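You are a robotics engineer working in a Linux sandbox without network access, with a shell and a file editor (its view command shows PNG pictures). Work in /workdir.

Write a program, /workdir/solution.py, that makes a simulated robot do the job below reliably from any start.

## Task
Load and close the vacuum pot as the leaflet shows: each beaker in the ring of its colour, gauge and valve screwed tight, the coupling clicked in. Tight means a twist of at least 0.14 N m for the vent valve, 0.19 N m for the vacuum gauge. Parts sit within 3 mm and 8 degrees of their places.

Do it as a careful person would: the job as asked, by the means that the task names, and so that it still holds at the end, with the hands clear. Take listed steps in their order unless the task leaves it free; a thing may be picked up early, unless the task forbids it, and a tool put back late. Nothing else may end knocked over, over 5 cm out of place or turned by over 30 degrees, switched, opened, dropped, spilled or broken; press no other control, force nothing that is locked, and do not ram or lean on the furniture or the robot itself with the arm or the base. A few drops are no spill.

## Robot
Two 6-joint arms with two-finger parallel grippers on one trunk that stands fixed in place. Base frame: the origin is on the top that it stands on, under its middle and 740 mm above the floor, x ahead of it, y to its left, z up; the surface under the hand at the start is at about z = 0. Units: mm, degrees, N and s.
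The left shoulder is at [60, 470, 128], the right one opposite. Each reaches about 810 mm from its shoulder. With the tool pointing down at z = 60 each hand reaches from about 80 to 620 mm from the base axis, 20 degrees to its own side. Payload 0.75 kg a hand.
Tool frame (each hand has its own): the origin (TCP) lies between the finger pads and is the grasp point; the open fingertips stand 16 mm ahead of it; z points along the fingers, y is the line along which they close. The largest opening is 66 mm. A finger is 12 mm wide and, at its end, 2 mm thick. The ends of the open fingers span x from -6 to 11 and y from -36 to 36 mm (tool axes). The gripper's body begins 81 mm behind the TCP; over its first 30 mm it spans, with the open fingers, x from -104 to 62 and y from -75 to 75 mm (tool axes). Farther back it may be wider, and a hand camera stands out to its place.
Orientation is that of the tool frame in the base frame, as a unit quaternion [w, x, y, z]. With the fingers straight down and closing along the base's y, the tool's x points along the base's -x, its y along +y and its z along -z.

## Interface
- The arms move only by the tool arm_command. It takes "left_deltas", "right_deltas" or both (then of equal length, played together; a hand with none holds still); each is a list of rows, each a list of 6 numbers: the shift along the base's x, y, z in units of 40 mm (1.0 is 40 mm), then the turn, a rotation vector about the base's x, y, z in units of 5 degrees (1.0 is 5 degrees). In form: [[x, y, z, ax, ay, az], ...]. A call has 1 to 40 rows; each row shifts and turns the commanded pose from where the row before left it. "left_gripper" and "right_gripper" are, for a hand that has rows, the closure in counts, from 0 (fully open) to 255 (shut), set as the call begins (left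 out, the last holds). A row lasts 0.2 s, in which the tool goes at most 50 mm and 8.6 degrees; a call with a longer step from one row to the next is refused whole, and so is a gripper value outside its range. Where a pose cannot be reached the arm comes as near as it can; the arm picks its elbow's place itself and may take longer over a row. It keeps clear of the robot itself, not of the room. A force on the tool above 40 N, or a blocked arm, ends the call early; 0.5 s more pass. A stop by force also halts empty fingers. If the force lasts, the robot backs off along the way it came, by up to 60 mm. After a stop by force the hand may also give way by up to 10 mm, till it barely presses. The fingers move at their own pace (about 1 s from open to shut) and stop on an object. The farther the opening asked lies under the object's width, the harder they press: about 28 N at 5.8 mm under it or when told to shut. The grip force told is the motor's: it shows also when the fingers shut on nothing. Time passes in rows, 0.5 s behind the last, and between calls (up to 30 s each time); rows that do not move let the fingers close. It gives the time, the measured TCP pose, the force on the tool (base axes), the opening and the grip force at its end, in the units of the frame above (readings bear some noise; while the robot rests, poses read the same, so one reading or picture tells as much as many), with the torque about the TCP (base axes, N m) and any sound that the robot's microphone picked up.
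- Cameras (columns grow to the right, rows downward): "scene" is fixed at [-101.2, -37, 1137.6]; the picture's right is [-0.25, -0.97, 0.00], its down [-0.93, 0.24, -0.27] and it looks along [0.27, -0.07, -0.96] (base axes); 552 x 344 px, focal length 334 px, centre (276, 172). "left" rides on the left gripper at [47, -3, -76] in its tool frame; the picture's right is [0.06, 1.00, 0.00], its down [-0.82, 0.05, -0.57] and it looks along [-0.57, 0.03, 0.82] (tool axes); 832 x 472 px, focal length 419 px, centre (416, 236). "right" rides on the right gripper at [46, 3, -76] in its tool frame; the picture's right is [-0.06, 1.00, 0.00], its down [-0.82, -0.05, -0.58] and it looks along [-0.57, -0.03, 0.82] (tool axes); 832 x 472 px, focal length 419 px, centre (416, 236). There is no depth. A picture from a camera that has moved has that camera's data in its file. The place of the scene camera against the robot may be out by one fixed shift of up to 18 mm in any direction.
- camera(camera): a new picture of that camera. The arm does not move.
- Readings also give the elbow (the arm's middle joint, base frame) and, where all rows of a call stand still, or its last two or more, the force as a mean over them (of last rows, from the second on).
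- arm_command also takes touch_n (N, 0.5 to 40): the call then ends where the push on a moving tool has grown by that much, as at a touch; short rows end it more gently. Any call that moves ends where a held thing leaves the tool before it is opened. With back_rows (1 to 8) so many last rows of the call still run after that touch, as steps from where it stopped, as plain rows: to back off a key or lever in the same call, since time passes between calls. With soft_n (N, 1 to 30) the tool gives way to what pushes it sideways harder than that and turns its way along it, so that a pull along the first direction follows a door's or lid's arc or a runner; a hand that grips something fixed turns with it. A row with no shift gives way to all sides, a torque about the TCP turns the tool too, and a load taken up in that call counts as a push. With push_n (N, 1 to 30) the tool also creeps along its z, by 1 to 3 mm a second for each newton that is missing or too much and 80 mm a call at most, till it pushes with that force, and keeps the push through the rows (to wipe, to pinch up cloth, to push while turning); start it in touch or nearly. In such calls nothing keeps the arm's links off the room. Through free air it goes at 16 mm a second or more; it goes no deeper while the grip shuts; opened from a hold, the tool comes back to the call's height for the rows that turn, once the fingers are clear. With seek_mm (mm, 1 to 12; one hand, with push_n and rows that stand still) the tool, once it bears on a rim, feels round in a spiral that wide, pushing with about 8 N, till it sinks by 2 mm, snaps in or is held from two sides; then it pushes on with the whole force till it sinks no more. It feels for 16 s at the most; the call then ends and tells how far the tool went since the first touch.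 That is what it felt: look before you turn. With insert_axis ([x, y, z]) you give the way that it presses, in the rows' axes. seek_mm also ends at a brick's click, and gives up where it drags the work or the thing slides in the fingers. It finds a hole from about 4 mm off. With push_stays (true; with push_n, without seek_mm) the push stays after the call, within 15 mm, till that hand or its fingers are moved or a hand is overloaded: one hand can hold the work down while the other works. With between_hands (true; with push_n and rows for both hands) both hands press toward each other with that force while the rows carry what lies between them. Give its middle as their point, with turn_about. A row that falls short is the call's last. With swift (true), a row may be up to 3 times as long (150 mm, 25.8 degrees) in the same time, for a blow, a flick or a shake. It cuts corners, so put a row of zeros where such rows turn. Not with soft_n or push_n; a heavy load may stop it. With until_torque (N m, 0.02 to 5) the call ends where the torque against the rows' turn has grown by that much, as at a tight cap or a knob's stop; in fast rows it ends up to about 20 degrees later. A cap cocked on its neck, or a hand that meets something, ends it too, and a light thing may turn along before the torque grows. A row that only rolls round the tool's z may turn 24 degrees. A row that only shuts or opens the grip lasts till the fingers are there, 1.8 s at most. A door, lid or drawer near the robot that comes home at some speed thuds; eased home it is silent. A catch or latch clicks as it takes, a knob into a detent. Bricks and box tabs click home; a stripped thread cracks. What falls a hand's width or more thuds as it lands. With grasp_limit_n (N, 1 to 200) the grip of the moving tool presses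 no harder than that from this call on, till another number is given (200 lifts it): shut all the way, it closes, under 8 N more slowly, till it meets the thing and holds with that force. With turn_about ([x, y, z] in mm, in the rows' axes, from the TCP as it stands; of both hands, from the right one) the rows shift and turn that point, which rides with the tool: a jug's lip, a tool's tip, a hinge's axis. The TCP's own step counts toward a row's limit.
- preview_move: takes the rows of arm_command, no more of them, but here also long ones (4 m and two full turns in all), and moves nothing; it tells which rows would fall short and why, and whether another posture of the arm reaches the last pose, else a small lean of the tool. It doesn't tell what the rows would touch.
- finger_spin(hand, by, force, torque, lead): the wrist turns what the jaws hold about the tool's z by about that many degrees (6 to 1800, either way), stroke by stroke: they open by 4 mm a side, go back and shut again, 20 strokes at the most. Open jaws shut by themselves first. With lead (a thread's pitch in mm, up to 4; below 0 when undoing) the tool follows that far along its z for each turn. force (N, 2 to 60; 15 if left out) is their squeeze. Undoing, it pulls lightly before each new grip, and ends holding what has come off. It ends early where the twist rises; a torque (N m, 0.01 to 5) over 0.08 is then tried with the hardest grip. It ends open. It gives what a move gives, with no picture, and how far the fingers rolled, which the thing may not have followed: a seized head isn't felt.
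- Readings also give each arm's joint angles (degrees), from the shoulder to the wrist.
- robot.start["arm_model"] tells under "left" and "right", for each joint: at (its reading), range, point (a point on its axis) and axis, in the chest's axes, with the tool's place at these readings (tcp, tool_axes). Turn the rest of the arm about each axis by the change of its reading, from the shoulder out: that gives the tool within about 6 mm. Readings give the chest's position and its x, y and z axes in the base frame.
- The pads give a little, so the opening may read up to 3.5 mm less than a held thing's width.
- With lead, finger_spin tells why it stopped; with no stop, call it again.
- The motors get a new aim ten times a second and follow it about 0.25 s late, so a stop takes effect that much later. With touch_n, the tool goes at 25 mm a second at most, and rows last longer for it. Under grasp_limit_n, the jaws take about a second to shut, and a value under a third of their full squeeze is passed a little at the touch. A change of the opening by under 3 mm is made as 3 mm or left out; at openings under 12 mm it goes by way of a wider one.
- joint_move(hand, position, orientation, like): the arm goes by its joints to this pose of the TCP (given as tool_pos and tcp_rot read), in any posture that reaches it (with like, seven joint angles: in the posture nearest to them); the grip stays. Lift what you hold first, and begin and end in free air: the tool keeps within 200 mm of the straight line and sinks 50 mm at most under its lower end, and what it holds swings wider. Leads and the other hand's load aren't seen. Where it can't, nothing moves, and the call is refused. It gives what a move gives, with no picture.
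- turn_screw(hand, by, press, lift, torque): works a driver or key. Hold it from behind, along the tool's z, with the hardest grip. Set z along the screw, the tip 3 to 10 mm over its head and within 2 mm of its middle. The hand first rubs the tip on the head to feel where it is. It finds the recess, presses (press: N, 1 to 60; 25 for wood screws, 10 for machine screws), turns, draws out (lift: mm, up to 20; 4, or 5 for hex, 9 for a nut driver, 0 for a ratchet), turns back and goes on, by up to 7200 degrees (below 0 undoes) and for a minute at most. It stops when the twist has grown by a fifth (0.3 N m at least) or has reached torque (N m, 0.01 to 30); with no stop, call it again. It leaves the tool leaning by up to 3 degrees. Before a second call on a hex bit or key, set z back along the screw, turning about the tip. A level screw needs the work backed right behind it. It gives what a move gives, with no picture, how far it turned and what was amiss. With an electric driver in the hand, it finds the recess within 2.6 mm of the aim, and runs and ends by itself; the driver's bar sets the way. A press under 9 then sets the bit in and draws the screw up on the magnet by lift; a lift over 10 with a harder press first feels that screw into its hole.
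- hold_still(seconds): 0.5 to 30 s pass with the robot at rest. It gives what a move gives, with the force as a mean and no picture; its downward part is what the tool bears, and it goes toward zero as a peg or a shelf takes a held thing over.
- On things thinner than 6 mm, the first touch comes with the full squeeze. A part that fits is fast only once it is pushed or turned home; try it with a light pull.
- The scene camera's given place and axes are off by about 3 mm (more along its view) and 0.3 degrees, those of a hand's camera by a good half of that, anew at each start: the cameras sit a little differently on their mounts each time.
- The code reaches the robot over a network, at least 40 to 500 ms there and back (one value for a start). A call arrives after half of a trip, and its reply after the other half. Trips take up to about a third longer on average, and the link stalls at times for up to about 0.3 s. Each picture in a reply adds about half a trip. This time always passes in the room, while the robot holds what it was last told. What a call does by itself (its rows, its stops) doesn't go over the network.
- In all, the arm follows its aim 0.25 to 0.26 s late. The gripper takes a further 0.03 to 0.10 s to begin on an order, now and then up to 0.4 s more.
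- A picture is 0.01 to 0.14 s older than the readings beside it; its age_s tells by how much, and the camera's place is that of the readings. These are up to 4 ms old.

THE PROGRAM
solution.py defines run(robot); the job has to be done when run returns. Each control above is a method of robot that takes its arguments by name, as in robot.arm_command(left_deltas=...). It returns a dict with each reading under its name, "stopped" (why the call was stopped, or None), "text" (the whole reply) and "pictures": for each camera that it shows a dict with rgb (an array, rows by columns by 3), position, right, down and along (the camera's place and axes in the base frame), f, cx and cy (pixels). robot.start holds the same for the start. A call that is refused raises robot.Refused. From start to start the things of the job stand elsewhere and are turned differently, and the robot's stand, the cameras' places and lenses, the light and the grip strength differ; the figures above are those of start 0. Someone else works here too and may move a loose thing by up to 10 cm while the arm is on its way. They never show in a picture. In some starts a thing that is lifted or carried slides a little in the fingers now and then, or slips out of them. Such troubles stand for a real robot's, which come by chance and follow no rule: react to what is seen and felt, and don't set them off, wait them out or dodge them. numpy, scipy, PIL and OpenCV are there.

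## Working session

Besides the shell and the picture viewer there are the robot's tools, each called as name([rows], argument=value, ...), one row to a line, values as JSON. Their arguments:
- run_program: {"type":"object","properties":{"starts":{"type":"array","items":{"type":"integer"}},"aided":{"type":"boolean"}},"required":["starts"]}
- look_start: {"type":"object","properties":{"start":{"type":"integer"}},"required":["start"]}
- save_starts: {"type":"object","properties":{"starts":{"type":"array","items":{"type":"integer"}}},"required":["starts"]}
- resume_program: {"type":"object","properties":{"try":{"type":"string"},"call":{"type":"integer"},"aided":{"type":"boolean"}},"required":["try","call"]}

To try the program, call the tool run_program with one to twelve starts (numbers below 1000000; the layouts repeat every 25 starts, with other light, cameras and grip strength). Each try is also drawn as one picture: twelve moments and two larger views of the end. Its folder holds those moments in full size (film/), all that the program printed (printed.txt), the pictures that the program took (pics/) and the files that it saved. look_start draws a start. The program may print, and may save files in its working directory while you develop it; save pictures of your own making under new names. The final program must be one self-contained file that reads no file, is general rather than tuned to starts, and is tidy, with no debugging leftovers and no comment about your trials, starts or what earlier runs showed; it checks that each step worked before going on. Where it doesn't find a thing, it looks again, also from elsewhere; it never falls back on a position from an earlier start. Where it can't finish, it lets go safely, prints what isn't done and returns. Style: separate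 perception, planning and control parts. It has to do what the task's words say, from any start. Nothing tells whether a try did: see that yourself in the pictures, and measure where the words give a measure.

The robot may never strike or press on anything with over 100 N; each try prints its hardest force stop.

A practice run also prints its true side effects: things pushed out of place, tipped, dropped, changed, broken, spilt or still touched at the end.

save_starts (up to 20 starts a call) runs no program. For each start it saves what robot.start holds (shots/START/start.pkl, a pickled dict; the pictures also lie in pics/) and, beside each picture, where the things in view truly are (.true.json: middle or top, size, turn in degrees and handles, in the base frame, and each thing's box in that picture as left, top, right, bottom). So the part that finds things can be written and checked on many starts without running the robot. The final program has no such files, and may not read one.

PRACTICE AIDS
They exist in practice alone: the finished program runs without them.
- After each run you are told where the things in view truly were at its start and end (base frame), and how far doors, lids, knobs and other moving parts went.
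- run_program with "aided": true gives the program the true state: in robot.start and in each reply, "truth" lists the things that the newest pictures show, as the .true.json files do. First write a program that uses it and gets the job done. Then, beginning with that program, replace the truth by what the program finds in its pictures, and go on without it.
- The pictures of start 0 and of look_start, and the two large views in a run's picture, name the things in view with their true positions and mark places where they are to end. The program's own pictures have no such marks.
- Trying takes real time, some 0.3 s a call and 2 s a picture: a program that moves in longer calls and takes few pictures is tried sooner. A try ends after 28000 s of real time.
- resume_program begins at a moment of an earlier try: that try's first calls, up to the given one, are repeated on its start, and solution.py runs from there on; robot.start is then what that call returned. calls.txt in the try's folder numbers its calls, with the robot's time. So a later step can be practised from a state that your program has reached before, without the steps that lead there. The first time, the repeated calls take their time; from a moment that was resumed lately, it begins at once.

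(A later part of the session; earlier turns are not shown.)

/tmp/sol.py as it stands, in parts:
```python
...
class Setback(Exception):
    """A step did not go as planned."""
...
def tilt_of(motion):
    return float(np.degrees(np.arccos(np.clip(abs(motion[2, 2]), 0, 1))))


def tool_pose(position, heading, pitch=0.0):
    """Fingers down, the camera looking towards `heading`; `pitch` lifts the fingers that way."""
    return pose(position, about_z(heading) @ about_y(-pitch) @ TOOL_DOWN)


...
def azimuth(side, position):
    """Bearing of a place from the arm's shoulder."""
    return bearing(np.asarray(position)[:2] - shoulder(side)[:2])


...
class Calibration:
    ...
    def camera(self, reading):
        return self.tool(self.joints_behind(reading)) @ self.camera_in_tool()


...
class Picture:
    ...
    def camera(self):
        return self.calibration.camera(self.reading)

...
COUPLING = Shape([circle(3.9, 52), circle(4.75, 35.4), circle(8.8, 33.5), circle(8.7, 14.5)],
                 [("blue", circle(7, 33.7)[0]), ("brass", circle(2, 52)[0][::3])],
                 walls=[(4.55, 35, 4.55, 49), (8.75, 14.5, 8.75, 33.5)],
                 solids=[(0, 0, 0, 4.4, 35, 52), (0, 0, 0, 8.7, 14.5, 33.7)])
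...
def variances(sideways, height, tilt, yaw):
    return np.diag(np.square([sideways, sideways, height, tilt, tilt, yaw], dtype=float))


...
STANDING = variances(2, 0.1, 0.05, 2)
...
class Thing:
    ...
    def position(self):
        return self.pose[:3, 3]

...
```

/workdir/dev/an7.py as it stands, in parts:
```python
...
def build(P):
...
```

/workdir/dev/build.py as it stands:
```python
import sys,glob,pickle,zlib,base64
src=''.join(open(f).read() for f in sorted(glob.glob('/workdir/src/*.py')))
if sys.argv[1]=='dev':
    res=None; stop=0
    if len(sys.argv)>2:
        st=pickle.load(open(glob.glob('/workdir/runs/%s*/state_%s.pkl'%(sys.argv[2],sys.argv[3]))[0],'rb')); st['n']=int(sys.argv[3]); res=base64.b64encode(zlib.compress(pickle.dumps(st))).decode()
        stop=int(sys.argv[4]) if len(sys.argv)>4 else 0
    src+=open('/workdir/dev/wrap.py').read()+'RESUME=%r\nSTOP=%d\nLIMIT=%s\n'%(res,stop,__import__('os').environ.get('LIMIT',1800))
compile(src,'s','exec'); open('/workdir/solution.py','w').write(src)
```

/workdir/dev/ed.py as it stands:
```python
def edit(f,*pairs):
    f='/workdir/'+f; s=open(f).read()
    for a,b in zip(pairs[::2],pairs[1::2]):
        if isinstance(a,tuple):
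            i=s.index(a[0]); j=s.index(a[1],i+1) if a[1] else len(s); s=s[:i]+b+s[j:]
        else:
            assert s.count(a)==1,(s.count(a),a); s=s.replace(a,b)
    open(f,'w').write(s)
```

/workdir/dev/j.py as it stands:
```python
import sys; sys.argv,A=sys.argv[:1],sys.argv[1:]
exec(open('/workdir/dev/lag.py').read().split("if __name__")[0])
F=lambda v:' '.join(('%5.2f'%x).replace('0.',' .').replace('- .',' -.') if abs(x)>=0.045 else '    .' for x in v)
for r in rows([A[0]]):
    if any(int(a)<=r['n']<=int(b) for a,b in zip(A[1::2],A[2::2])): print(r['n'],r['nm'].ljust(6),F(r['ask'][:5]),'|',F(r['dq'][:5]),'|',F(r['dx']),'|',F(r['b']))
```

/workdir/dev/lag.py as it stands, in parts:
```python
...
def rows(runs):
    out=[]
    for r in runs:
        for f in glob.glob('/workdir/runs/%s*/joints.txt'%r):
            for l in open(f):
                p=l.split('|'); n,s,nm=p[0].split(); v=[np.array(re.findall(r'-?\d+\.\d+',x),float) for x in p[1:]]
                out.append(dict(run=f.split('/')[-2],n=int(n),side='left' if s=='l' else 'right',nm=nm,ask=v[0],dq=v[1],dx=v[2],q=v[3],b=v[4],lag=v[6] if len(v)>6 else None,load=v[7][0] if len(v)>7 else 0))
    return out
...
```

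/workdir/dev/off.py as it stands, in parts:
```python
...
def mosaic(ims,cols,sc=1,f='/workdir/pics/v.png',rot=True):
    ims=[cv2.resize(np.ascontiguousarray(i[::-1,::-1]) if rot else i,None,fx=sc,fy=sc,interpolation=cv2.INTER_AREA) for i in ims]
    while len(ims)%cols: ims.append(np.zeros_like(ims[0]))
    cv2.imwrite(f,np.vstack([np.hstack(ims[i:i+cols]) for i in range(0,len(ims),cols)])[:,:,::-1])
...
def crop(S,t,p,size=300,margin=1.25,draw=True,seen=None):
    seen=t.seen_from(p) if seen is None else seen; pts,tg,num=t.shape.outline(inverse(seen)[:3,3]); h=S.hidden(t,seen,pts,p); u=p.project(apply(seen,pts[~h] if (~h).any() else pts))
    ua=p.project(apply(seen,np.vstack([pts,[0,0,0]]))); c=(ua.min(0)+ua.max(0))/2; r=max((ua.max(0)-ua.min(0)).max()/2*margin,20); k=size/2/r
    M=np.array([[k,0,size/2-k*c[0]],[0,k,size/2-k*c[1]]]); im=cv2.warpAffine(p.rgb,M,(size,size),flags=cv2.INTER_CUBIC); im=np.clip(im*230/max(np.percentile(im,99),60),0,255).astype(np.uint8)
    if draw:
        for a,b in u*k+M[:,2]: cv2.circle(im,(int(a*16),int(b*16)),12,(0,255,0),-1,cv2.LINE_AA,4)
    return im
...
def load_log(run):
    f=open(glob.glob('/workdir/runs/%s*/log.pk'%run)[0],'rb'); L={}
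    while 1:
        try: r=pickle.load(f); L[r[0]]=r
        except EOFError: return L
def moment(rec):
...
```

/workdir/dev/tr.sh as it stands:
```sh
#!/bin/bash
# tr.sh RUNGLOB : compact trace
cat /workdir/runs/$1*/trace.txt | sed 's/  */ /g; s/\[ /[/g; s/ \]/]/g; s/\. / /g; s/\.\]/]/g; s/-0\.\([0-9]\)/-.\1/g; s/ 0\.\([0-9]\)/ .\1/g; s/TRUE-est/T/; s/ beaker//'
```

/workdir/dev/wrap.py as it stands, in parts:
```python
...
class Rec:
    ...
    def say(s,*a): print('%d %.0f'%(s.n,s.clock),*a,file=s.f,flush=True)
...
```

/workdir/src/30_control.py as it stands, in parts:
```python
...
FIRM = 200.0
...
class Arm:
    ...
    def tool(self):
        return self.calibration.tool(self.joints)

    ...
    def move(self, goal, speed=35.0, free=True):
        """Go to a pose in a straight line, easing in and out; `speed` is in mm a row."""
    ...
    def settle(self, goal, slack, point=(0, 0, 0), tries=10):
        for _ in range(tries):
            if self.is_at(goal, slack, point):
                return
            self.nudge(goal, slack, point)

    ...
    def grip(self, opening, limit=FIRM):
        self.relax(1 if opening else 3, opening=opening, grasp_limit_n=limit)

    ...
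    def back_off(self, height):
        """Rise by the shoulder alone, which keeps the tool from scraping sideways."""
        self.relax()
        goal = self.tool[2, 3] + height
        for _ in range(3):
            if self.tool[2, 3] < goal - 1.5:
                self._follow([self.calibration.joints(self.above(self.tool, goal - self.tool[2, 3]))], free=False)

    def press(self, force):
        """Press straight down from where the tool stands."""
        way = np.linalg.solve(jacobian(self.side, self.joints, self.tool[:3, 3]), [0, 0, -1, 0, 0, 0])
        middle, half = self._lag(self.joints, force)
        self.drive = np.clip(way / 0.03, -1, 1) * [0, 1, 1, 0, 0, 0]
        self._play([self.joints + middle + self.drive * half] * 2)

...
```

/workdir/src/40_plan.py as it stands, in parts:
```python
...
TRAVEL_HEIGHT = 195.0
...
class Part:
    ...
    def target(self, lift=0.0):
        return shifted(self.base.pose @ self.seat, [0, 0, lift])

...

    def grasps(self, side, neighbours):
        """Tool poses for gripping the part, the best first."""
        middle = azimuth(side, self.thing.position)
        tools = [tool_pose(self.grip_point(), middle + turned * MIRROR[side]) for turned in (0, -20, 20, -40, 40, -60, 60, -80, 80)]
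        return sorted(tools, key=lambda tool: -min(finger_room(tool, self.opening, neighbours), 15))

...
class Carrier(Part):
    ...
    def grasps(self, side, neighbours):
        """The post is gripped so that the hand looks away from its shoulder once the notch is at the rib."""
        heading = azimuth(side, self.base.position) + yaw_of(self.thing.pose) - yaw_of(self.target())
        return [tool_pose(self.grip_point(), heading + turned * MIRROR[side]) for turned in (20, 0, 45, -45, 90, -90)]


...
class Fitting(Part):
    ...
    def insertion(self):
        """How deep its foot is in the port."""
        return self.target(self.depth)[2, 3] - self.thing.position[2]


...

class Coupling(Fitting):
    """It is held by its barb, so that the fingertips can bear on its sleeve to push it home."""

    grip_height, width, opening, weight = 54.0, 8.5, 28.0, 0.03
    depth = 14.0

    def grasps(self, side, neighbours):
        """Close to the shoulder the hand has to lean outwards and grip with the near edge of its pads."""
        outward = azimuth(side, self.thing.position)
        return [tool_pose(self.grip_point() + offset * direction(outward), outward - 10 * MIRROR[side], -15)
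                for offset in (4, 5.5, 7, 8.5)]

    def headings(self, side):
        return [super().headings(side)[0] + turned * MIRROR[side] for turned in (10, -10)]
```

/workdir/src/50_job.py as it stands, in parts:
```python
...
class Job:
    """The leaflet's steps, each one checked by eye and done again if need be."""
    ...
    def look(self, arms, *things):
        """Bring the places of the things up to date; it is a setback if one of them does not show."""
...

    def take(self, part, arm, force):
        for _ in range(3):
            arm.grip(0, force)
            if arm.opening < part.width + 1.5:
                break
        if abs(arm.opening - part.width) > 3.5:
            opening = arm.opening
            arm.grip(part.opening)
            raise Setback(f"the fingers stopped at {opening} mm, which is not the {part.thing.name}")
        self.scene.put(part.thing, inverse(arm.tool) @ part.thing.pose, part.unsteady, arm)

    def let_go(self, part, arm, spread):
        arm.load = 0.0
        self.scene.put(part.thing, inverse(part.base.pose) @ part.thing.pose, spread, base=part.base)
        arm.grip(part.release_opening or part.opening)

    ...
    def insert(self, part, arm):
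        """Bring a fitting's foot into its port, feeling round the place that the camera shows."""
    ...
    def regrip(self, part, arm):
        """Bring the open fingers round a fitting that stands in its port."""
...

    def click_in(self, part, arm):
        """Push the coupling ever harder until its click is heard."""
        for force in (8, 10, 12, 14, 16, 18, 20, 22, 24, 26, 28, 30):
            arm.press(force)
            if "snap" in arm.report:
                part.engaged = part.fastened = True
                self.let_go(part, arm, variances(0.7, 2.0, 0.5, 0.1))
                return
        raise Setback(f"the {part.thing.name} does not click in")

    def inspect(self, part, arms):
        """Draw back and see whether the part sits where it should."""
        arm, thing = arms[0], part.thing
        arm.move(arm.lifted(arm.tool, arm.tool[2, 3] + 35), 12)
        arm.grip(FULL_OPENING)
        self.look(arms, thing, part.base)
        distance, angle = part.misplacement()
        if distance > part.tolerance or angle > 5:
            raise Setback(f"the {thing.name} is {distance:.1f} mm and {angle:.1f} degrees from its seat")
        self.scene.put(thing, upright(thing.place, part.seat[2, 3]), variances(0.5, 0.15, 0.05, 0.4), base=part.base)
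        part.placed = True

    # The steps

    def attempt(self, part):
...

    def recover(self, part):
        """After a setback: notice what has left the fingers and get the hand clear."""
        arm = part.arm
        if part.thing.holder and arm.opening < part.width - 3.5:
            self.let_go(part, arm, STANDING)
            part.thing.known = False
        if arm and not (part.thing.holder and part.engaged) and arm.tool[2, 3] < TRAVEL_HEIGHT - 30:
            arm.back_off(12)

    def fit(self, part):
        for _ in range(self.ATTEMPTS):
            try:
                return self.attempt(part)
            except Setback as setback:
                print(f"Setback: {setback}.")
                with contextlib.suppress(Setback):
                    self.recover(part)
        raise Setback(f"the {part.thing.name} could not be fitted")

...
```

```bash
cd /workdir; dev/tr.sh 041 | grep -v "obs lid\|obs pot" | cut -c1-150 | head -90
```

```text
901 1134 CHECKPOINT 901 fit hose coupling
901 1134 PICK hose coupling real 1 
902 1134 grip [66] r [208.3 34.4 175.9] h-3 f[-4 -12 -8] tw0.02 w65.9
903 1136 move r [208.1 34.9 197.2] h-3 f[-6 -22 -10] tw-.04 w65.9 e [-.1 .5 2.2]
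904 1140 move r [43.6 -332.7 196.6] h87 f[-0 9 3] tw-.05 w65.9 e [-.5 .3 1.6]
905 1141 move r [44.7 -334.2 167.1] h87 f[-0 1 6] tw-.05 w65.9 e [0.6 -1.2 2.1]
907 1142 obs hose coupling r #907 sup .93 n107 s1 [44.5 -337 11] tilt .0 T [-9.5 -3 -0] y0 t0 z11
909 1144 move r [44.8 -333.1 109.7] h87 f[-1 1 5] tw-.01 w65.9 e [0.7 -.1 -.3]
911 1145 obs hose coupling r #911 sup .83 n107 s-1 [44.6 -336.9 11] tilt .0 T [-9.6 -3.1 -0] y0 t0 z11
912 1148 grip [28] r [44.9 -333.2 109.7] h87 f[0 2 -2] tw0.00 w27.8
912 1148 settle r [44.9 -333.2 109.7] h87 f[0 2 -2] tw0.00 w27.8 e [0.8 -.3 -.3 -.4 -.1 .1]
913 1150 move r [43.2 -333.9 64.8] h87 f[-2 3 5] tw0.01 w27.8 e [-.9 -1 -.2]
915 1151 obs hose coupling r #915 sup .88 n104 s3 [44.6 -337.1 11] tilt .0 T [-9.6 -2.9 -0] y0 t0 z11
917 1154 settle r [44.1 -333.3 65.6] h87 f[1 -3 1] tw-.04 w27.8 e [-0 -.1 .6 .1 .2 -.1]
918 1156 grip [0 200] r [44.3 -333.5 65.5] h87 f[-0 -0 -0] tw-.03 w8.4
919 1158 move r [44.8 -333.3 95.9] h87 f[0 1 -9] tw0.00 w8.4 e [0.5 .2 .4]
919 1158 CHECKPOINT 919 insert hose coupling
919 1158 INSERT hose coupling real 16 
919 1158 LINE_UP hose coupling real 16 (14.0, 77.96105615403768, 7.0, array([0., 0., 0]))
920 1160 move r [44.1 -333.9 221] h86 f[-1 0 -8] tw-.02 w8.4 e [-.7 -.6 .1]
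921 1165 move r [216.2 -86.7 223.5] h78 f[-6 -16 -8] tw0.01 w8.4 e [1.7 -1.7 2.6]
923 1166 obs hose coupling H r #923 sup .86 n22 s1 [216.7 -89.5 169.6] tilt 1.0 T [-9.4 -3.1 -1.1] y0 t1 z169
924 1170 move r [215.2 -84.8 175.9] h78 f[1 3 5] tw0.03 w8.4 e [0 .1 2.5]
926 1170 obs hose coupling H r #926 sup 1.00 n21 s-0 [215.7 -87 121.5] tilt 1.1 T [-9.4 -2.5 -1] y0 t2 z121
933 1179 sink [5.3 3] r [216 -84 169.4] h78 f[1 4 5] tw-.01 w8.4
943 1190 settle r [216.1 -84 167.6] h78 f[-1 -2 3] tw0.01 w8.4 e [0.9 .1 -1.7 -.2 -0 .2]
949 1195 sink [5.2 3] r [216.3 -84.1 166.4] h78 f[-3 -7 5] tw-.01 w8.4
952 1198 back_off [7] r [216.1 -86.1 172.9] h78 f[2 3 -6] tw0.06 w8.4
952 1198 LINE_UP hose coupling real 66 (14.0, 77.96105615403768, 7.0, array([-.7, .4, 0]))
954 1199 obs hose coupling H r #954 sup 1.00 n20 s0 [216.4 -89.4 119] tilt .5 T [-9.2 -2.6 0] y0 t1 z119
955 1202 settle r [214.2 -84.4 173] h78 f[2 4 1] tw0.02 w8.6 e [-.2 .1 -.3 -.2 .3 .2]
957 1203 obs hose coupling H r #957 sup 1.00 n21 s0 [214.1 -87.4 118.6] tilt .7 T [-9 -2.3 -.1] y0 t1 z118
961 1208 sink [2.5 3] r [214.6 -84.8 169.1] h78 f[-3 -9 -2] tw-.03 w8.6
965 1213 settle r [214.5 -84.4 168.8] h78 f[4 11 2] tw-.03 w8.6 e [0.3 -.3 -.3 -.2 .2 .2]
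973 1220 sink [6.5 3] r [215.1 -84.5 162.8] h78 f[-2 -8 2] tw0.04 w8.4
975 1221 obs hose coupling H r #975 sup 1.00 n21 s-2 [214.7 -88.5 108.3] tilt .6 T [-9.8 -2.7 -.3] y0 t0 z108
975 1221 CHECKPOINT 975 click_in hose coupling
975 1221 CLICK_IN hose coupling real 101 
976 1223 press [8] r [215.3 -84.7 159.4] h78 f[3 8 8] tw-.01 w8.4
977 1224 press [10] r [215.1 -84.8 157.5] h78 f[3 9 15] tw-.01 w8.4
978 1225 press [12] r [215.2 -84.6 157.1] h78 f[3 9 18] tw0.01 w8.6
979 1226 press [14] r [215.2 -84.7 157] h78 f[0 0 14] tw-.01 w8.6
980 1228 press [16] r [215.2 -84.7 156.9] h78 f[1 2 17] tw-.02 w8.6
981 1229 press [18] r [215.7 -83.5 156.5] h78 f[3 7 20] tw-.03 w8.6
982 1230 press [20] r [215.8 -83 156.2] h78 f[-1 -2 17] tw-.02 w8.6
983 1231 press [22] r [216.3 -82 155.9] h78 f[1 2 23] tw-.03 w8.6
984 1232 press [24] r [216.5 -81.4 155.2] h78 f[-1 -2 21] tw-.03 w8.6
985 1233 press [26] r [216.4 -80.9 154.5] h78 f[-1 -1 22] tw-.04 w8.4
986 1234 press [28] r [217.1 -80.4 153.5] h78 f[-1 -1 26] tw-.03 w8.4
987 1235 press [30] r [217.4 -80.1 152.6] h78 f[0 -0 28] tw0.01 w8.6
987 1235 SETBACK the hose coupling does not click in
987 1235 RECOVER hose coupling real 122 
991 1240 back_off [12] r [217.2 -80.2 160.8] h78 f[6 16 -3] tw0.02 w8.6
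991 1240 CHECKPOINT 991 insert hose coupling
991 1240 INSERT hose coupling real 128 
991 1240 LINE_UP hose coupling real 128 (14.0, 78.01454289900461, 7.0, array([0., 0., 0]))
992 1241 move r [214.3 -87 178.8] h78 f[-1 -2 -7] tw-.04 w8.6 e [-.4 -1.9 5.6]
994 1242 obs hose coupling H r #994 sup .70 n20 s20 [215 -89.7 125] tilt 1.2 T [-10.6 -5.9 3] y0 t5 z128
995 1245 settle r [215.2 -84.7 173] h78 f[-4 -8 -2] tw-.04 w8.6 e [-.2 .1 .1 -.3 -.3 -.2]
997 1246 obs hose coupling H r #997 sup .75 n20 s8 [216 -87.8 119.1] tilt .8 T [-10.7 -6.1 3.4] y0 t5 z122
1001 1251 sink [3 3] r [215.7 -84.7 168.6] h78 f[-4 -11 -3] tw-.03 w8.6
1005 1256 settle r [216.2 -84 168] h78 f[-1 -6 -1] tw0.05 w8.6 e [0.3 .2 -.6 -.6 -.4 -.1]
1014 1264 sink [6.2 3] r [216.4 -83.6 162] h78 f[-3 -5 6] tw0.04 w8.6
1016 1264 obs hose coupling H r #1016 sup .80 n20 s4 [216.2 -88.1 108.7] tilt 1.4 T [-10 -5.5 2.3] y0 t6 z111
1016 1264 CHECKPOINT 1016 click_in hose coupling
1016 1264 CLICK_IN hose coupling real 170 
1017 1267 press [8] r [215.8 -83.8 162] h78 f[3 8 14] tw0.01 w8.6
1018 1268 press [10] r [215.8 -83.9 161.9] h78 f[4 7 16] tw0.03 w8.6
1019 1269 press [12] r [215.8 -83.8 161.8] h78 f[4 9 18] tw0.00 w8.6
1020 1270 press [14] r [215.7 -83.6 161.7] h78 f[1 4 18] tw0.00 w8.6
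1021 1271 press [16] r [215.7 -83.4 161.7] h78 f[1 3 18] tw-.02 w8.6
1022 1272 press [18] r [215.6 -81.8 161.4] h78 f[1 6 20] tw0.00 w8.6
1023 1274 press [20] r [215.9 -79.9 161.1] h78 f[2 4 18] tw0.03 w8.6
1024 1275 press [22] r [216.3 -78.2 160.5] h78 f[3 10 25] tw-.04 w8.6
1025 1276 press [24] r [216.4 -77.4 160.4] h78 f[2 9 28] tw-.02 w8.6
1026 1277 press [26] r [216.5 -76.9 160.1] h78 f[3 7 30] tw-.02 w8.6
1027 1278 press [28] r [217.1 -74.3 159.9] h78 f[3 11 31] tw-.01 w8.6
1028 1279 press [30] r [217.4 -71.9 159.4] h78 f[2 10 31] tw0.04 w8.6
1028 1279 SETBACK the hose coupling does not click in
1028 1279 RECOVER hose coupling real 193 
1031 1282 back_off [12] r [216.7 -72.1 170.7] h78 f[2 2 -6] tw0.04 w8.4
1031 1282 CHECKPOINT 1031 insert hose coupling
1031 1282 INSERT hose coupling real 197 
1031 1282 LINE_UP hose coupling real 197 (14.0, 77.79993713134476, 7.0, array([0., 0., 0]))
1032 1284 move r [215.4 -85.8 173.4] h78 f[-4 -9 -6] tw0.01 w8.4 e [-.7 -.6 1]
1034 1284 obs hose coupling H r #1034 NONE [216 -88.4 119.9] tilt .9 T [-11.8 -10.2 2.6] y0 t27 z122
1034 1284 obs hose coupling H r #1034 sup .68 n22 s20 [214.8 -90.3 123.2] tilt 4.1 T [-11.4 -10.6 -.7] y0 t27 z122
1035 1288 settle r [215.2 -87.7 168.1] h78 f[5 16 3] tw-.03 w8.4 e [-.5 -.5 -1.2 -.2 -.1 .1]
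1037 1288 obs hose coupling H r #1037 NONE [216.2 -87.8 117.5] tilt 1.0 T [-10.8 -9.8 -2] y0 t22 z116
1037 1288 obs hose coupling H r #1037 NONE [216.2 -87.8 117.5] tilt 1.0 T [-10.8 -9.8 -2] y0 t22 z116
```

```bash
cd /workdir; export OMP_NUM_THREADS=1 OPENBLAS_NUM_THREADS=1; ls runs/041*/film | tail -5; cat > /tmp/t.py <<'E'
exec(open('/workdir/dev/off.py').read())
L=load_log('041'); ims=[]
for n in (926,975,994,1037):
    S,T,p=moment(L[n]); ims.append(crop(S,T['coupling'],p,400,1.6,False))
L=load_log('040')
for n in (1111,1115,1118,1121):
    S,T,p=moment(L[n]); ims.append(crop(S,T['coupling'],p,400,1.6,False))
mosaic(ims,4)
E
python /tmp/t.py
```

```text
07_1185s.png
08_1248s.png
09_1315s.png
10_1315s.png
11_1380s.png
```

View /workdir/pics/v.png

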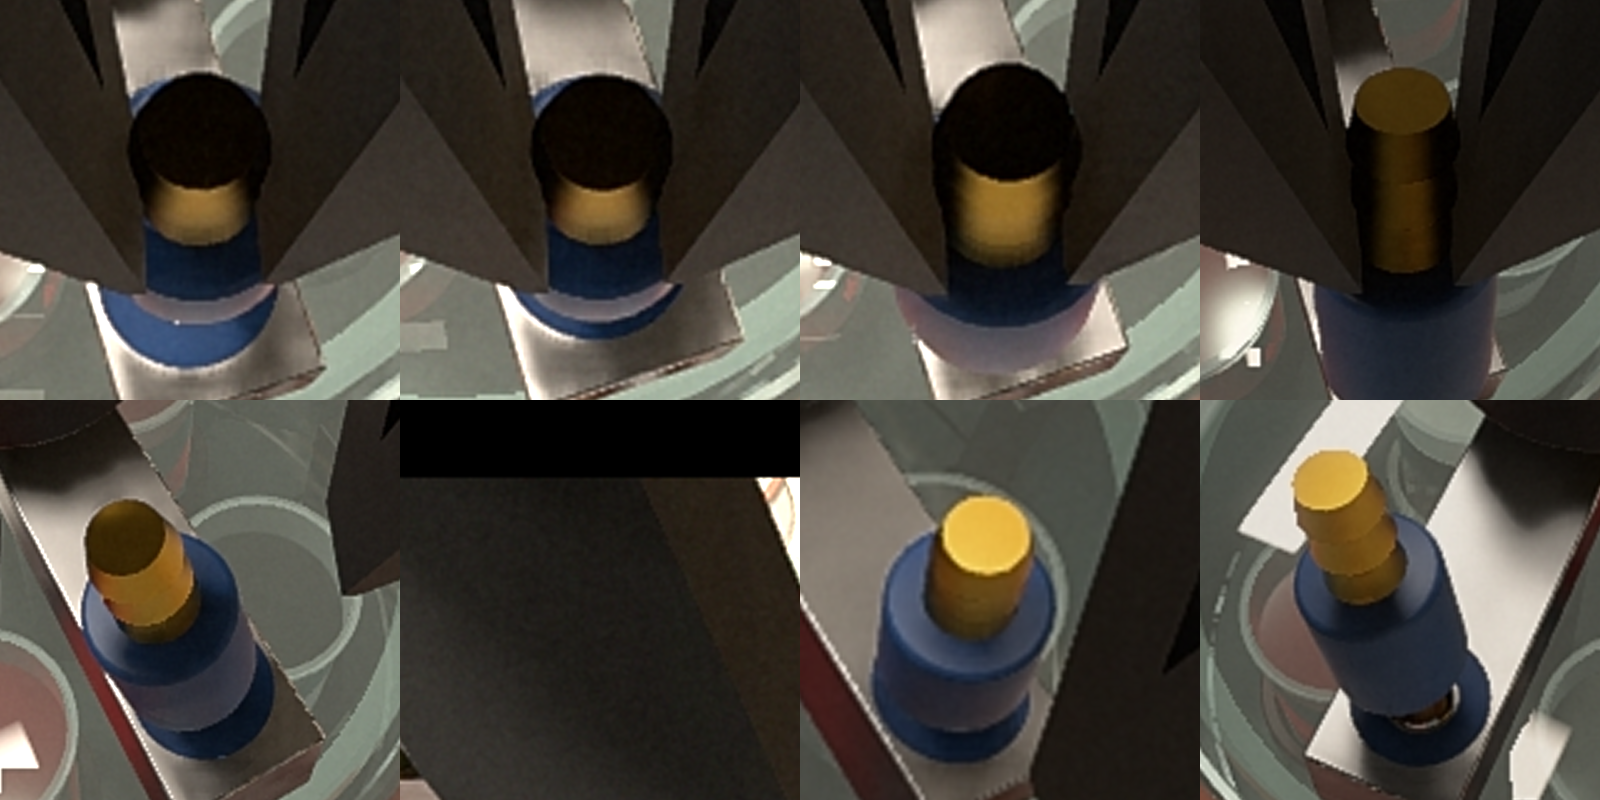

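View /workdir/runs/041_start113/film.png

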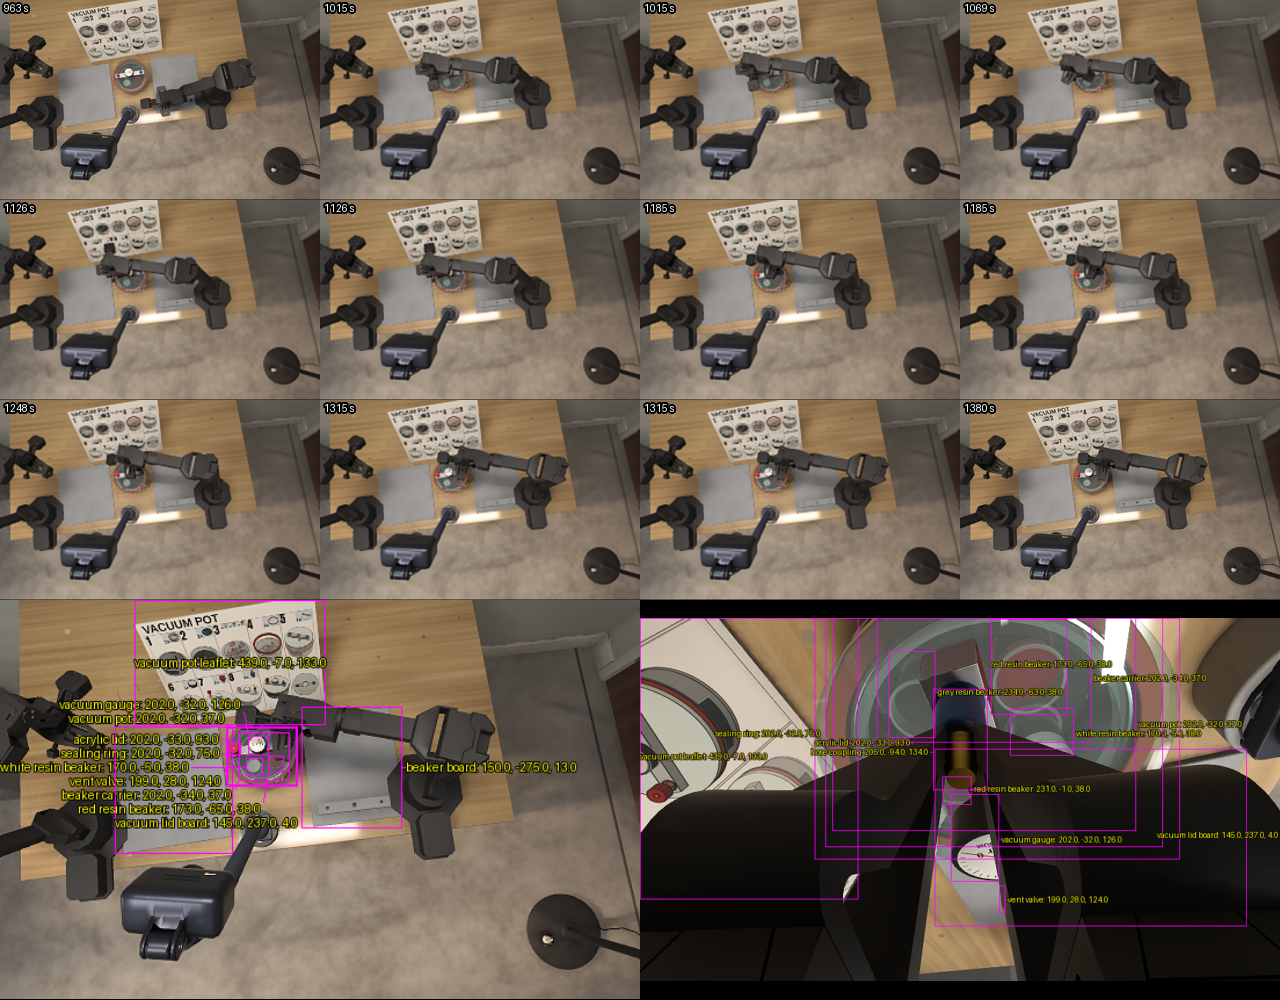

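```bash
cd /workdir; python - <<'E'
s=open('dev/build.py').read()
s=s.replace("compile(src,'s','exec')","if __import__('os').environ.get('EXP'): src+=open('/workdir/dev/'+__import__('os').environ['EXP']).read()\ncompile(src,'s','exec')")
open('dev/build.py','w').write(s)
E
cat > dev/x1.py <<'E'

Coupling.grip_height,Coupling.width,Coupling.opening=32.5,16.5,32.0
def peek(J,arm,tag):
    R=arm.robot; R.camera(camera=arm.side); c=[x for x in R.truth if x['name']=='hose coupling']; l=[x for x in R.truth if x['name']=='acrylic lid']
    R.say('PEEK',tag,arm.tool[:3,3],'pitch %.1f'%tilt_of(arm.tool),arm.force,'sq',arm.squeeze,[(x['centre'],x['foot_top_z'],x['tilt']) for x in c+l],'snap' in arm.report)
def experiment(J,part,arms):
    arm=arms
    peek(J,arm,'start')
    for f in (8,10,12,14,16,18,20):
        arm.press(f); peek(J,arm,f)
        if 'snap' in arm.report: raise SystemExit
    arm.press(8); peek(J,arm,8)
    part.release_opening=23; J.let_go(part,arm,variances(0.7,3.0,1.5,0.1)); peek(J,arm,'open')
    J.look([arm],part.thing)
    def goal(): return tool_pose([*part.target()[:2,3],part.thing.position[2]+53.5],azimuth('right',part.thing.position))
    arm.move(goal(),12); J.look([arm],part.thing); arm.settle(goal(),(0.6,1.2,0.8,8)); peek(J,arm,'above')
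    arm.grip(0); peek(J,arm,'shut')
    for f in (6,10,12,14,16,18,20,22,24,26,28,30,32,34):
        arm.press(f); peek(J,arm,f)
        if 'snap' in arm.report: break
    arm.grip(30); peek(J,arm,'end')
    raise SystemExit
Job.attempt=lambda J,p: experiment(J,p,p.arm)
E
EXP=x1.py LIMIT=220 python dev/build.py dev 040 1075
```

```text
(no output)
```

resume_program(try="runs/040_start113", call=1075, aided=true)

```text
start 113: the program ran to its end; ended at 1358 s after 56 calls; force stops 0; side effects: none; picture: runs/042_start113/film.png
truly, at the start (base frame, mm): vacuum pot middle [202.0, -32.0, 37.0], turned -88.0 degrees; beaker carrier middle [70.0, 166.0, 37.0], turned -88.0 degrees; red resin beaker middle [236.0, -311.0, 34.0], turned -90.0 degrees; red resin beaker middle [236.0, -239.0, 34.0], turned -90.0 degrees; grey resin beaker middle [164.0, -239.0, 34.0], turned -90.0 degrees; white resin beaker middle [164.0, -311.0, 34.0], turned -90.0 degrees; sealing ring middle [200.0, -275.0, 14.0], turned -90.0 degrees; acrylic lid middle [203.0, 289.0, 30.0], turned -88.0 degrees; vacuum gauge middle [35.0, -265.0, 36.0], turned -90.0 degrees; vent valve middle [35.0, -190.0, 36.0], turned -90.0 degrees; hose coupling middle [35.0, -340.0, 37.0], turned -90.0 degrees; vacuum pot leaflet middle [439.0, -7.0, 133.0], turned -87.0 degrees; vacuum lid board middle [145.0, 237.0, 4.0], turned -88.0 degrees; beaker board middle [150.0, -275.0, 13.0], turned -90.0 degrees
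truly, at the end (base frame, mm): vacuum pot middle [202.0, -32.0, 37.0], turned -88.0 degrees; beaker carrier middle [202.0, -34.0, 37.0], turned -88.0 degrees; red resin beaker middle [173.0, -65.0, 38.0], turned -84.0 degrees; red resin beaker middle [231.0, -1.0, 38.0], turned -101.0 degrees; grey resin beaker middle [234.0, -63.0, 38.0], turned -17.0 degrees; white resin beaker middle [170.0, -5.0, 38.0], turned -7.0 degrees; sealing ring middle [202.0, -32.0, 75.0], turned -86.0 degrees; acrylic lid middle [202.0, -31.0, 90.0], turned -87.0 degrees; vacuum gauge middle [202.0, -31.0, 123.0], turned 5.0 degrees; vent valve middle [199.0, 29.0, 123.0], turned -6.0 degrees; hose coupling middle [205.0, -91.0, 124.0], turned -98.0 degrees; beaker board middle [150.0, -275.0, 13.0], turned -90.0 degrees; vacuum pot leaflet middle [439.0, -7.0, 133.0], turned -87.0 degrees; vacuum lid board middle [145.0, 237.0, 4.0], turned -88.0 degrees
```

```bash
cd /workdir; dev/tr.sh 042 | grep -v "obs lid\|obs pot\| press" | cut -c1-190 | head -90
```

```text
1077 1317 CHECKPOINT 1077 fit hose coupling
1078 1317 PEEK start [214.2 -84.2 139.4] pitch 15.5 [4.3 10.5 1.6] sq 32.9 [([204.0, -91.0, 133.0], [107.0, 159.0], 2), ([202.0, -31.0, 90.0], [68.0, 112.0], 0)] False
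1080 1318 PEEK 8 [214.3 -84.3 137.4] pitch 15.4 [0.4 1.5 4] sq 33.7 [([204.0, -91.0, 131.0], [105.0, 157.0], 2), ([202.0, -31.0, 90.0], [68.0, 112.0], 0)] False
1082 1320 PEEK 10 [214.4 -84.3 136.9] pitch 15.5 [0.9 2.3 7.8] sq 33.2 [([204.0, -91.0, 130.0], [104.0, 157.0], 2), ([202.0, -31.0, 90.0], [68.0, 112.0], 0)] False
1084 1321 PEEK 12 [214.1 -84.4 136.3] pitch 15.5 [1.3 4 11] sq 32.8 [([204.0, -91.0, 130.0], [104.0, 156.0], 2), ([202.0, -31.0, 90.0], [68.0, 112.0], 0)] False
1086 1322 PEEK 14 [214.1 -84.5 135.7] pitch 15.5 [1.8 6 14.6] sq 33.2 [([204.0, -91.0, 129.0], [103.0, 156.0], 2), ([202.0, -31.0, 90.0], [68.0, 112.0], 0)] False
1088 1324 PEEK 16 [214.1 -84.4 135.4] pitch 15.5 [0.7 1 14.5] sq 32.8 [([204.0, -91.0, 129.0], [103.0, 155.0], 2), ([202.0, -31.0, 90.0], [68.0, 112.0], 0)] False
1090 1325 PEEK 18 [214.1 -84.2 134.8] pitch 15.4 [2.1 5.3 19.2] sq 33.0 [([204.0, -91.0, 128.0], [102.0, 155.0], 2), ([202.0, -31.0, 90.0], [68.0, 112.0], 0)] False
1092 1327 PEEK 20 [214.3 -83.9 134.1] pitch 15.3 [2.3 5.2 20.7] sq 33.1 [([205.0, -90.0, 128.0], [102.0, 154.0], 2), ([202.0, -31.0, 90.0], [68.0, 112.0], 0)] False
1094 1328 PEEK 8 [214.3 -83.8 134] pitch 15.2 [2.4 4.5 14.7] sq 33.4 [([205.0, -90.0, 128.0], [102.0, 154.0], 2), ([202.0, -31.0, 90.0], [68.0, 112.0], 0)] False
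1095 1330 grip [23] r [214.2 -84.6 133.1] h78 f[-1 -4 -3] tw0.01 w22.7
1096 1330 PEEK open [214.2 -84.6 133.1] pitch 15.4 [-1.4 -3.7 -2.7] sq .1 [([205.0, -90.0, 128.0], [102.0, 154.0], 2), ([202.0, -31.0, 90.0], [68.0, 112.0], 0)] False
1097 1330 obs hose coupling r #1097 sup .76 n91 s2 [214.3 -88.3 102.7] tilt 1.9 T [-8.8 -2.4 -.7] y0 t2 z102
1098 1334 move r [214.4 -87.5 156] h68 f[5 14 2] tw0.03 w22.7 e [-.1 .3 -.3]
1100 1335 obs hose coupling r #1100 sup .79 n100 s1 [214.6 -88.4 103.1] tilt 1.8 T [-9 -2.2 -1.1] y0 t2 z102
1102 1338 settle r [214.1 -87.3 156.4] h68 f[0 3 -0] tw-.04 w22.7 e [-.3 .5 -.2 .1 .3 -.1]
1103 1338 PEEK above [214.1 -87.3 156.4] pitch .3 [0.2 3.3 -.1] sq .1 [([205.0, -90.0, 128.0], [102.0, 154.0], 2), ([202.0, -31.0, 90.0], [68.0, 112.0], 0)] False
1104 1339 grip [0] r [214.5 -87.5 156.5] h68 f[0 2 -0] tw0.00 w8.4
1105 1339 PEEK shut [214.5 -87.5 156.5] pitch .3 [0.1 1.9 -.3] sq 32.7 [([205.0, -91.0, 128.0], [102.0, 154.0], 1), ([202.0, -31.0, 90.0], [68.0, 112.0], 0)] False
1107 1341 PEEK 6 [214.6 -87.6 156.5] pitch .3 [2.8 6 13.4] sq 33.4 [([205.0, -91.0, 128.0], [102.0, 154.0], 1), ([202.0, -31.0, 90.0], [68.0, 112.0], 0)] False
1109 1342 PEEK 10 [214.6 -87.6 156.5] pitch .3 [0.5 .7 10.7] sq 32.9 [([205.0, -91.0, 128.0], [102.0, 154.0], 1), ([202.0, -31.0, 90.0], [68.0, 112.0], 0)] False
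1111 1344 PEEK 12 [214.6 -87.6 156.5] pitch .3 [3 7.7 16.8] sq 33.2 [([205.0, -91.0, 128.0], [102.0, 154.0], 1), ([202.0, -31.0, 90.0], [68.0, 112.0], 0)] False
1113 1345 PEEK 14 [214.6 -87.6 156.5] pitch .3 [4.4 8.9 18] sq 32.7 [([205.0, -91.0, 128.0], [102.0, 154.0], 1), ([202.0, -31.0, 90.0], [68.0, 112.0], 0)] False
1115 1346 PEEK 16 [214.6 -87.6 156.5] pitch .3 [1.5 .2 13.5] sq 33.1 [([205.0, -91.0, 128.0], [102.0, 154.0], 1), ([202.0, -31.0, 90.0], [68.0, 112.0], 0)] False
1117 1348 PEEK 18 [214.5 -87.6 156.5] pitch .3 [2.8 5.9 19] sq 32.8 [([205.0, -91.0, 128.0], [102.0, 154.0], 1), ([202.0, -31.0, 90.0], [68.0, 112.0], 0)] False
1119 1349 PEEK 20 [214.5 -87.6 156.3] pitch .4 [1.5 5.1 18.9] sq 32.9 [([205.0, -91.0, 128.0], [102.0, 154.0], 1), ([202.0, -31.0, 90.0], [68.0, 112.0], 0)] False
1121 1350 PEEK 22 [214.5 -87.7 156.1] pitch .4 [2 7 22.7] sq 33.6 [([205.0, -91.0, 128.0], [102.0, 154.0], 1), ([202.0, -31.0, 90.0], [68.0, 112.0], 0)] False
1123 1352 PEEK 24 [214.5 -87.8 156] pitch .3 [1.5 .1 20.7] sq 32.9 [([205.0, -91.0, 128.0], [102.0, 154.0], 0), ([202.0, -31.0, 90.0], [68.0, 112.0], 0)] False
1125 1353 PEEK 26 [214.4 -88 155.3] pitch .3 [-.3 2.4 22] sq 32.8 [([205.0, -91.0, 128.0], [102.0, 154.0], 0), ([202.0, -31.0, 90.0], [68.0, 112.0], 0)] False
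1127 1354 PEEK 28 [214.5 -88 155] pitch .3 [1.5 1.5 23] sq 33.0 [([205.0, -91.0, 128.0], [102.0, 154.0], 0), ([202.0, -31.0, 90.0], [68.0, 112.0], 0)] False
1128 1356 reply arm_command ['heard: snap'] None
1129 1356 PEEK 30 [214.7 -88.1 151] pitch .5 [3.2 7.8 27.1] sq 33.1 [([205.0, -91.0, 124.0], [98.0, 150.0], 0), ([202.0, -31.0, 90.0], [68.0, 112.0], 0)] True
1130 1358 grip [30] r [214.3 -89 147.6] h68 f[-1 -2 -6] tw0.00 w30.5
1131 1358 PEEK end [214.3 -89 147.6] pitch .9 [-.8 -2 -5.5] sq .0 [([205.0, -91.0, 124.0], [98.0, 150.0], 0), ([202.0, -31.0, 90.0], [68.0, 112.0], 0)] False
```

```bash
cd /workdir
cat > /tmp/e.py <<'E'
import sys; sys.path.insert(0,'/workdir/dev')
from ed import edit
edit('src/40_plan.py',
('class Coupling(Fitting):','    def grasps(self, side, neighbours):\n        """Close'),
'''class Coupling(Fitting):
    """It is carried by its sleeve, and pushed home by fingers that close on its barb and bear on the sleeve."""

    BARB_HEIGHT, BARB_WIDTH = 53.0, 8.5
    grip_height, width, opening, release_opening, weight = 32.5, 16.5, 32.0, 25.0, 0.03
    depth = 14.0

    def regrip_pose(self, side):
        port = self.target()[:3, 3]
        return tool_pose([*port[:2], self.thing.position[2] + self.BARB_HEIGHT], azimuth(side, port))

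''')
edit('src/50_job.py',
'''    def take(self, part, arm, force):
        for _ in range(3):
            arm.grip(0, force)
            if arm.opening < part.width + 1.5:
                break
        if abs(arm.opening - part.width) > 3.5:
''','''    def take(self, part, arm, force, width=None):
        width = width or part.width
        for _ in range(3):
            arm.grip(0, force)
            if arm.opening < width + 1.5:
                break
        if abs(arm.opening - width) > 3.5:
''',
('    def click_in(self, part, arm):','    def inspect('),
'''    def click_in(self, part, arm):
        """Push the coupling in until it stands firm, take a better hold and push on until it clicks."""
        if not part.engaged:
            self.push(part, arm, (8, 10, 12))
            self.look([arm], part.thing)
            if part.insertion() < part.FREE_DEPTH + 1.5:
                raise Setback(f"the {part.thing.name} sticks in the mouth of its port")
            part.engaged = True
            self.push(part, arm, (14, 17, 20), part.depth - 3.5)
            self.let_go(part, arm, variances(0.7, 2.5, 1.5, 0.1))
        if not part.fastened:
            self.regrip(part, arm)
            self.take(part, arm, FIRM, part.BARB_WIDTH)
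            self.push(part, arm, (10, 14, 18, 22, 24, 26, 28, 30, 32, 34, 36))
            self.let_go(part, arm, variances(0.7, 2.5, 1.0, 0.1))

    def push(self, part, arm, forces, depth=np.inf):
        """Press ever harder, until the click is heard or the part is `depth` deep."""
        for force in forces:
            if not part.fastened and part.insertion() < depth:
                arm.press(force)
                part.fastened = "snap" in arm.report

''',
('    def recover(self, part):','    def fit(self, part):'),
'''    def recover(self, part):
        """After a setback: notice what has left the fingers and get the hand clear."""
        arm = part.arm
        if part.thing.holder and part.engaged:
            self.let_go(part, arm, variances(0.7, 2.5, 1.0, 0.1))
        if part.thing.holder and arm.opening < part.width - 3.5:
            self.let_go(part, arm, STANDING)
            part.thing.known = False
        if arm and arm.tool[2, 3] < TRAVEL_HEIGHT - 30:
            arm.back_off(12)

''')
E
python /tmp/e.py; LIMIT=1800 python dev/build.py dev
```

```text
(no output)
```

run_program(starts=[114,115,116,117], aided=true)

```text
start 114: the simulator could not run this start; take another

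start 115: the simulator could not run this start; take another

start 116: the simulator could not run this start; take another

start 117: the program ran to its end; ended at 1231 s after 815 calls; force stops 0; side effects: none; picture: runs/043_start117/film.png
truly, at the start (base frame, mm): vacuum pot middle [201.0, -14.0, 37.0], turned -92.0 degrees; beaker carrier middle [72.0, 187.0, 37.0], turned -90.0 degrees; red resin beaker middle [244.0, -299.0, 34.0], turned -88.0 degrees; red resin beaker middle [242.0, -227.0, 34.0], turned -88.0 degrees; grey resin beaker middle [170.0, -230.0, 34.0], turned -88.0 degrees; white resin beaker middle [172.0, -301.0, 34.0], turned -88.0 degrees; sealing ring middle [207.0, -264.0, 14.0], turned -88.0 degrees; acrylic lid middle [210.0, 305.0, 30.0], turned -90.0 degrees; vacuum gauge middle [42.0, -260.0, 36.0], turned -88.0 degrees; vent valve middle [39.0, -185.0, 36.0], turned -88.0 degrees; hose coupling middle [44.0, -335.0, 37.0], turned -88.0 degrees; vacuum pot leaflet middle [439.0, -5.0, 133.0], turned -89.0 degrees; vacuum lid board middle [150.0, 255.0, 4.0], turned -90.0 degrees; beaker board middle [157.0, -266.0, 13.0], turned -88.0 degrees
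truly, at the end (base frame, mm): vacuum pot middle [201.0, -14.0, 37.0], turned -92.0 degrees; beaker carrier middle [202.0, -14.0, 37.0], turned -92.0 degrees; red resin beaker middle [235.0, 16.0, 38.0], turned -90.0 degrees; red resin beaker middle [171.0, -43.0, 38.0], turned -101.0 degrees; grey resin beaker middle [232.0, -45.0, 38.0], turned -23.0 degrees; white resin beaker middle [173.0, 19.0, 38.0], turned -15.0 degrees; sealing ring middle [201.0, -14.0, 75.0], turned -82.0 degrees; acrylic lid middle [201.0, -16.0, 90.0], turned -93.0 degrees; vacuum gauge middle [201.0, -16.0, 123.0], turned -3.0 degrees; vent valve middle [204.0, 44.0, 123.0], turned -53.0 degrees; hose coupling middle [198.0, -76.0, 124.0], turned -94.0 degrees; vacuum lid board middle [150.0, 255.0, 4.0], turned -90.0 degrees; beaker board middle [157.0, -267.0, 13.0], turned -88.0 degrees; vacuum pot leaflet middle [439.0, -5.0, 133.0], turned -89.0 degrees
Setback: the hose coupling is 4.1 mm and 1.7 degrees from its seat.
Setback: the hose coupling is 5.0 mm and 1.7 degrees from its seat.
Setback: the hose coupling is 5.3 mm and 1.6 degrees from its seat.
Setback: the hose coupling is 5.5 mm and 1.7 degrees from its seat.
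Setback: the hose coupling is 5.6 mm and 1.8 degrees from its seat.
Setback: the hose coupling is 5.8 mm and 1.8 degrees from its seat.
Setback: the right arm cannot reach [181. -83. 396.].
Setback: the right arm cannot reach [181. -83. 396.].
Giving up: the hose coupling could not be fitted. Not done: hose coupling
```

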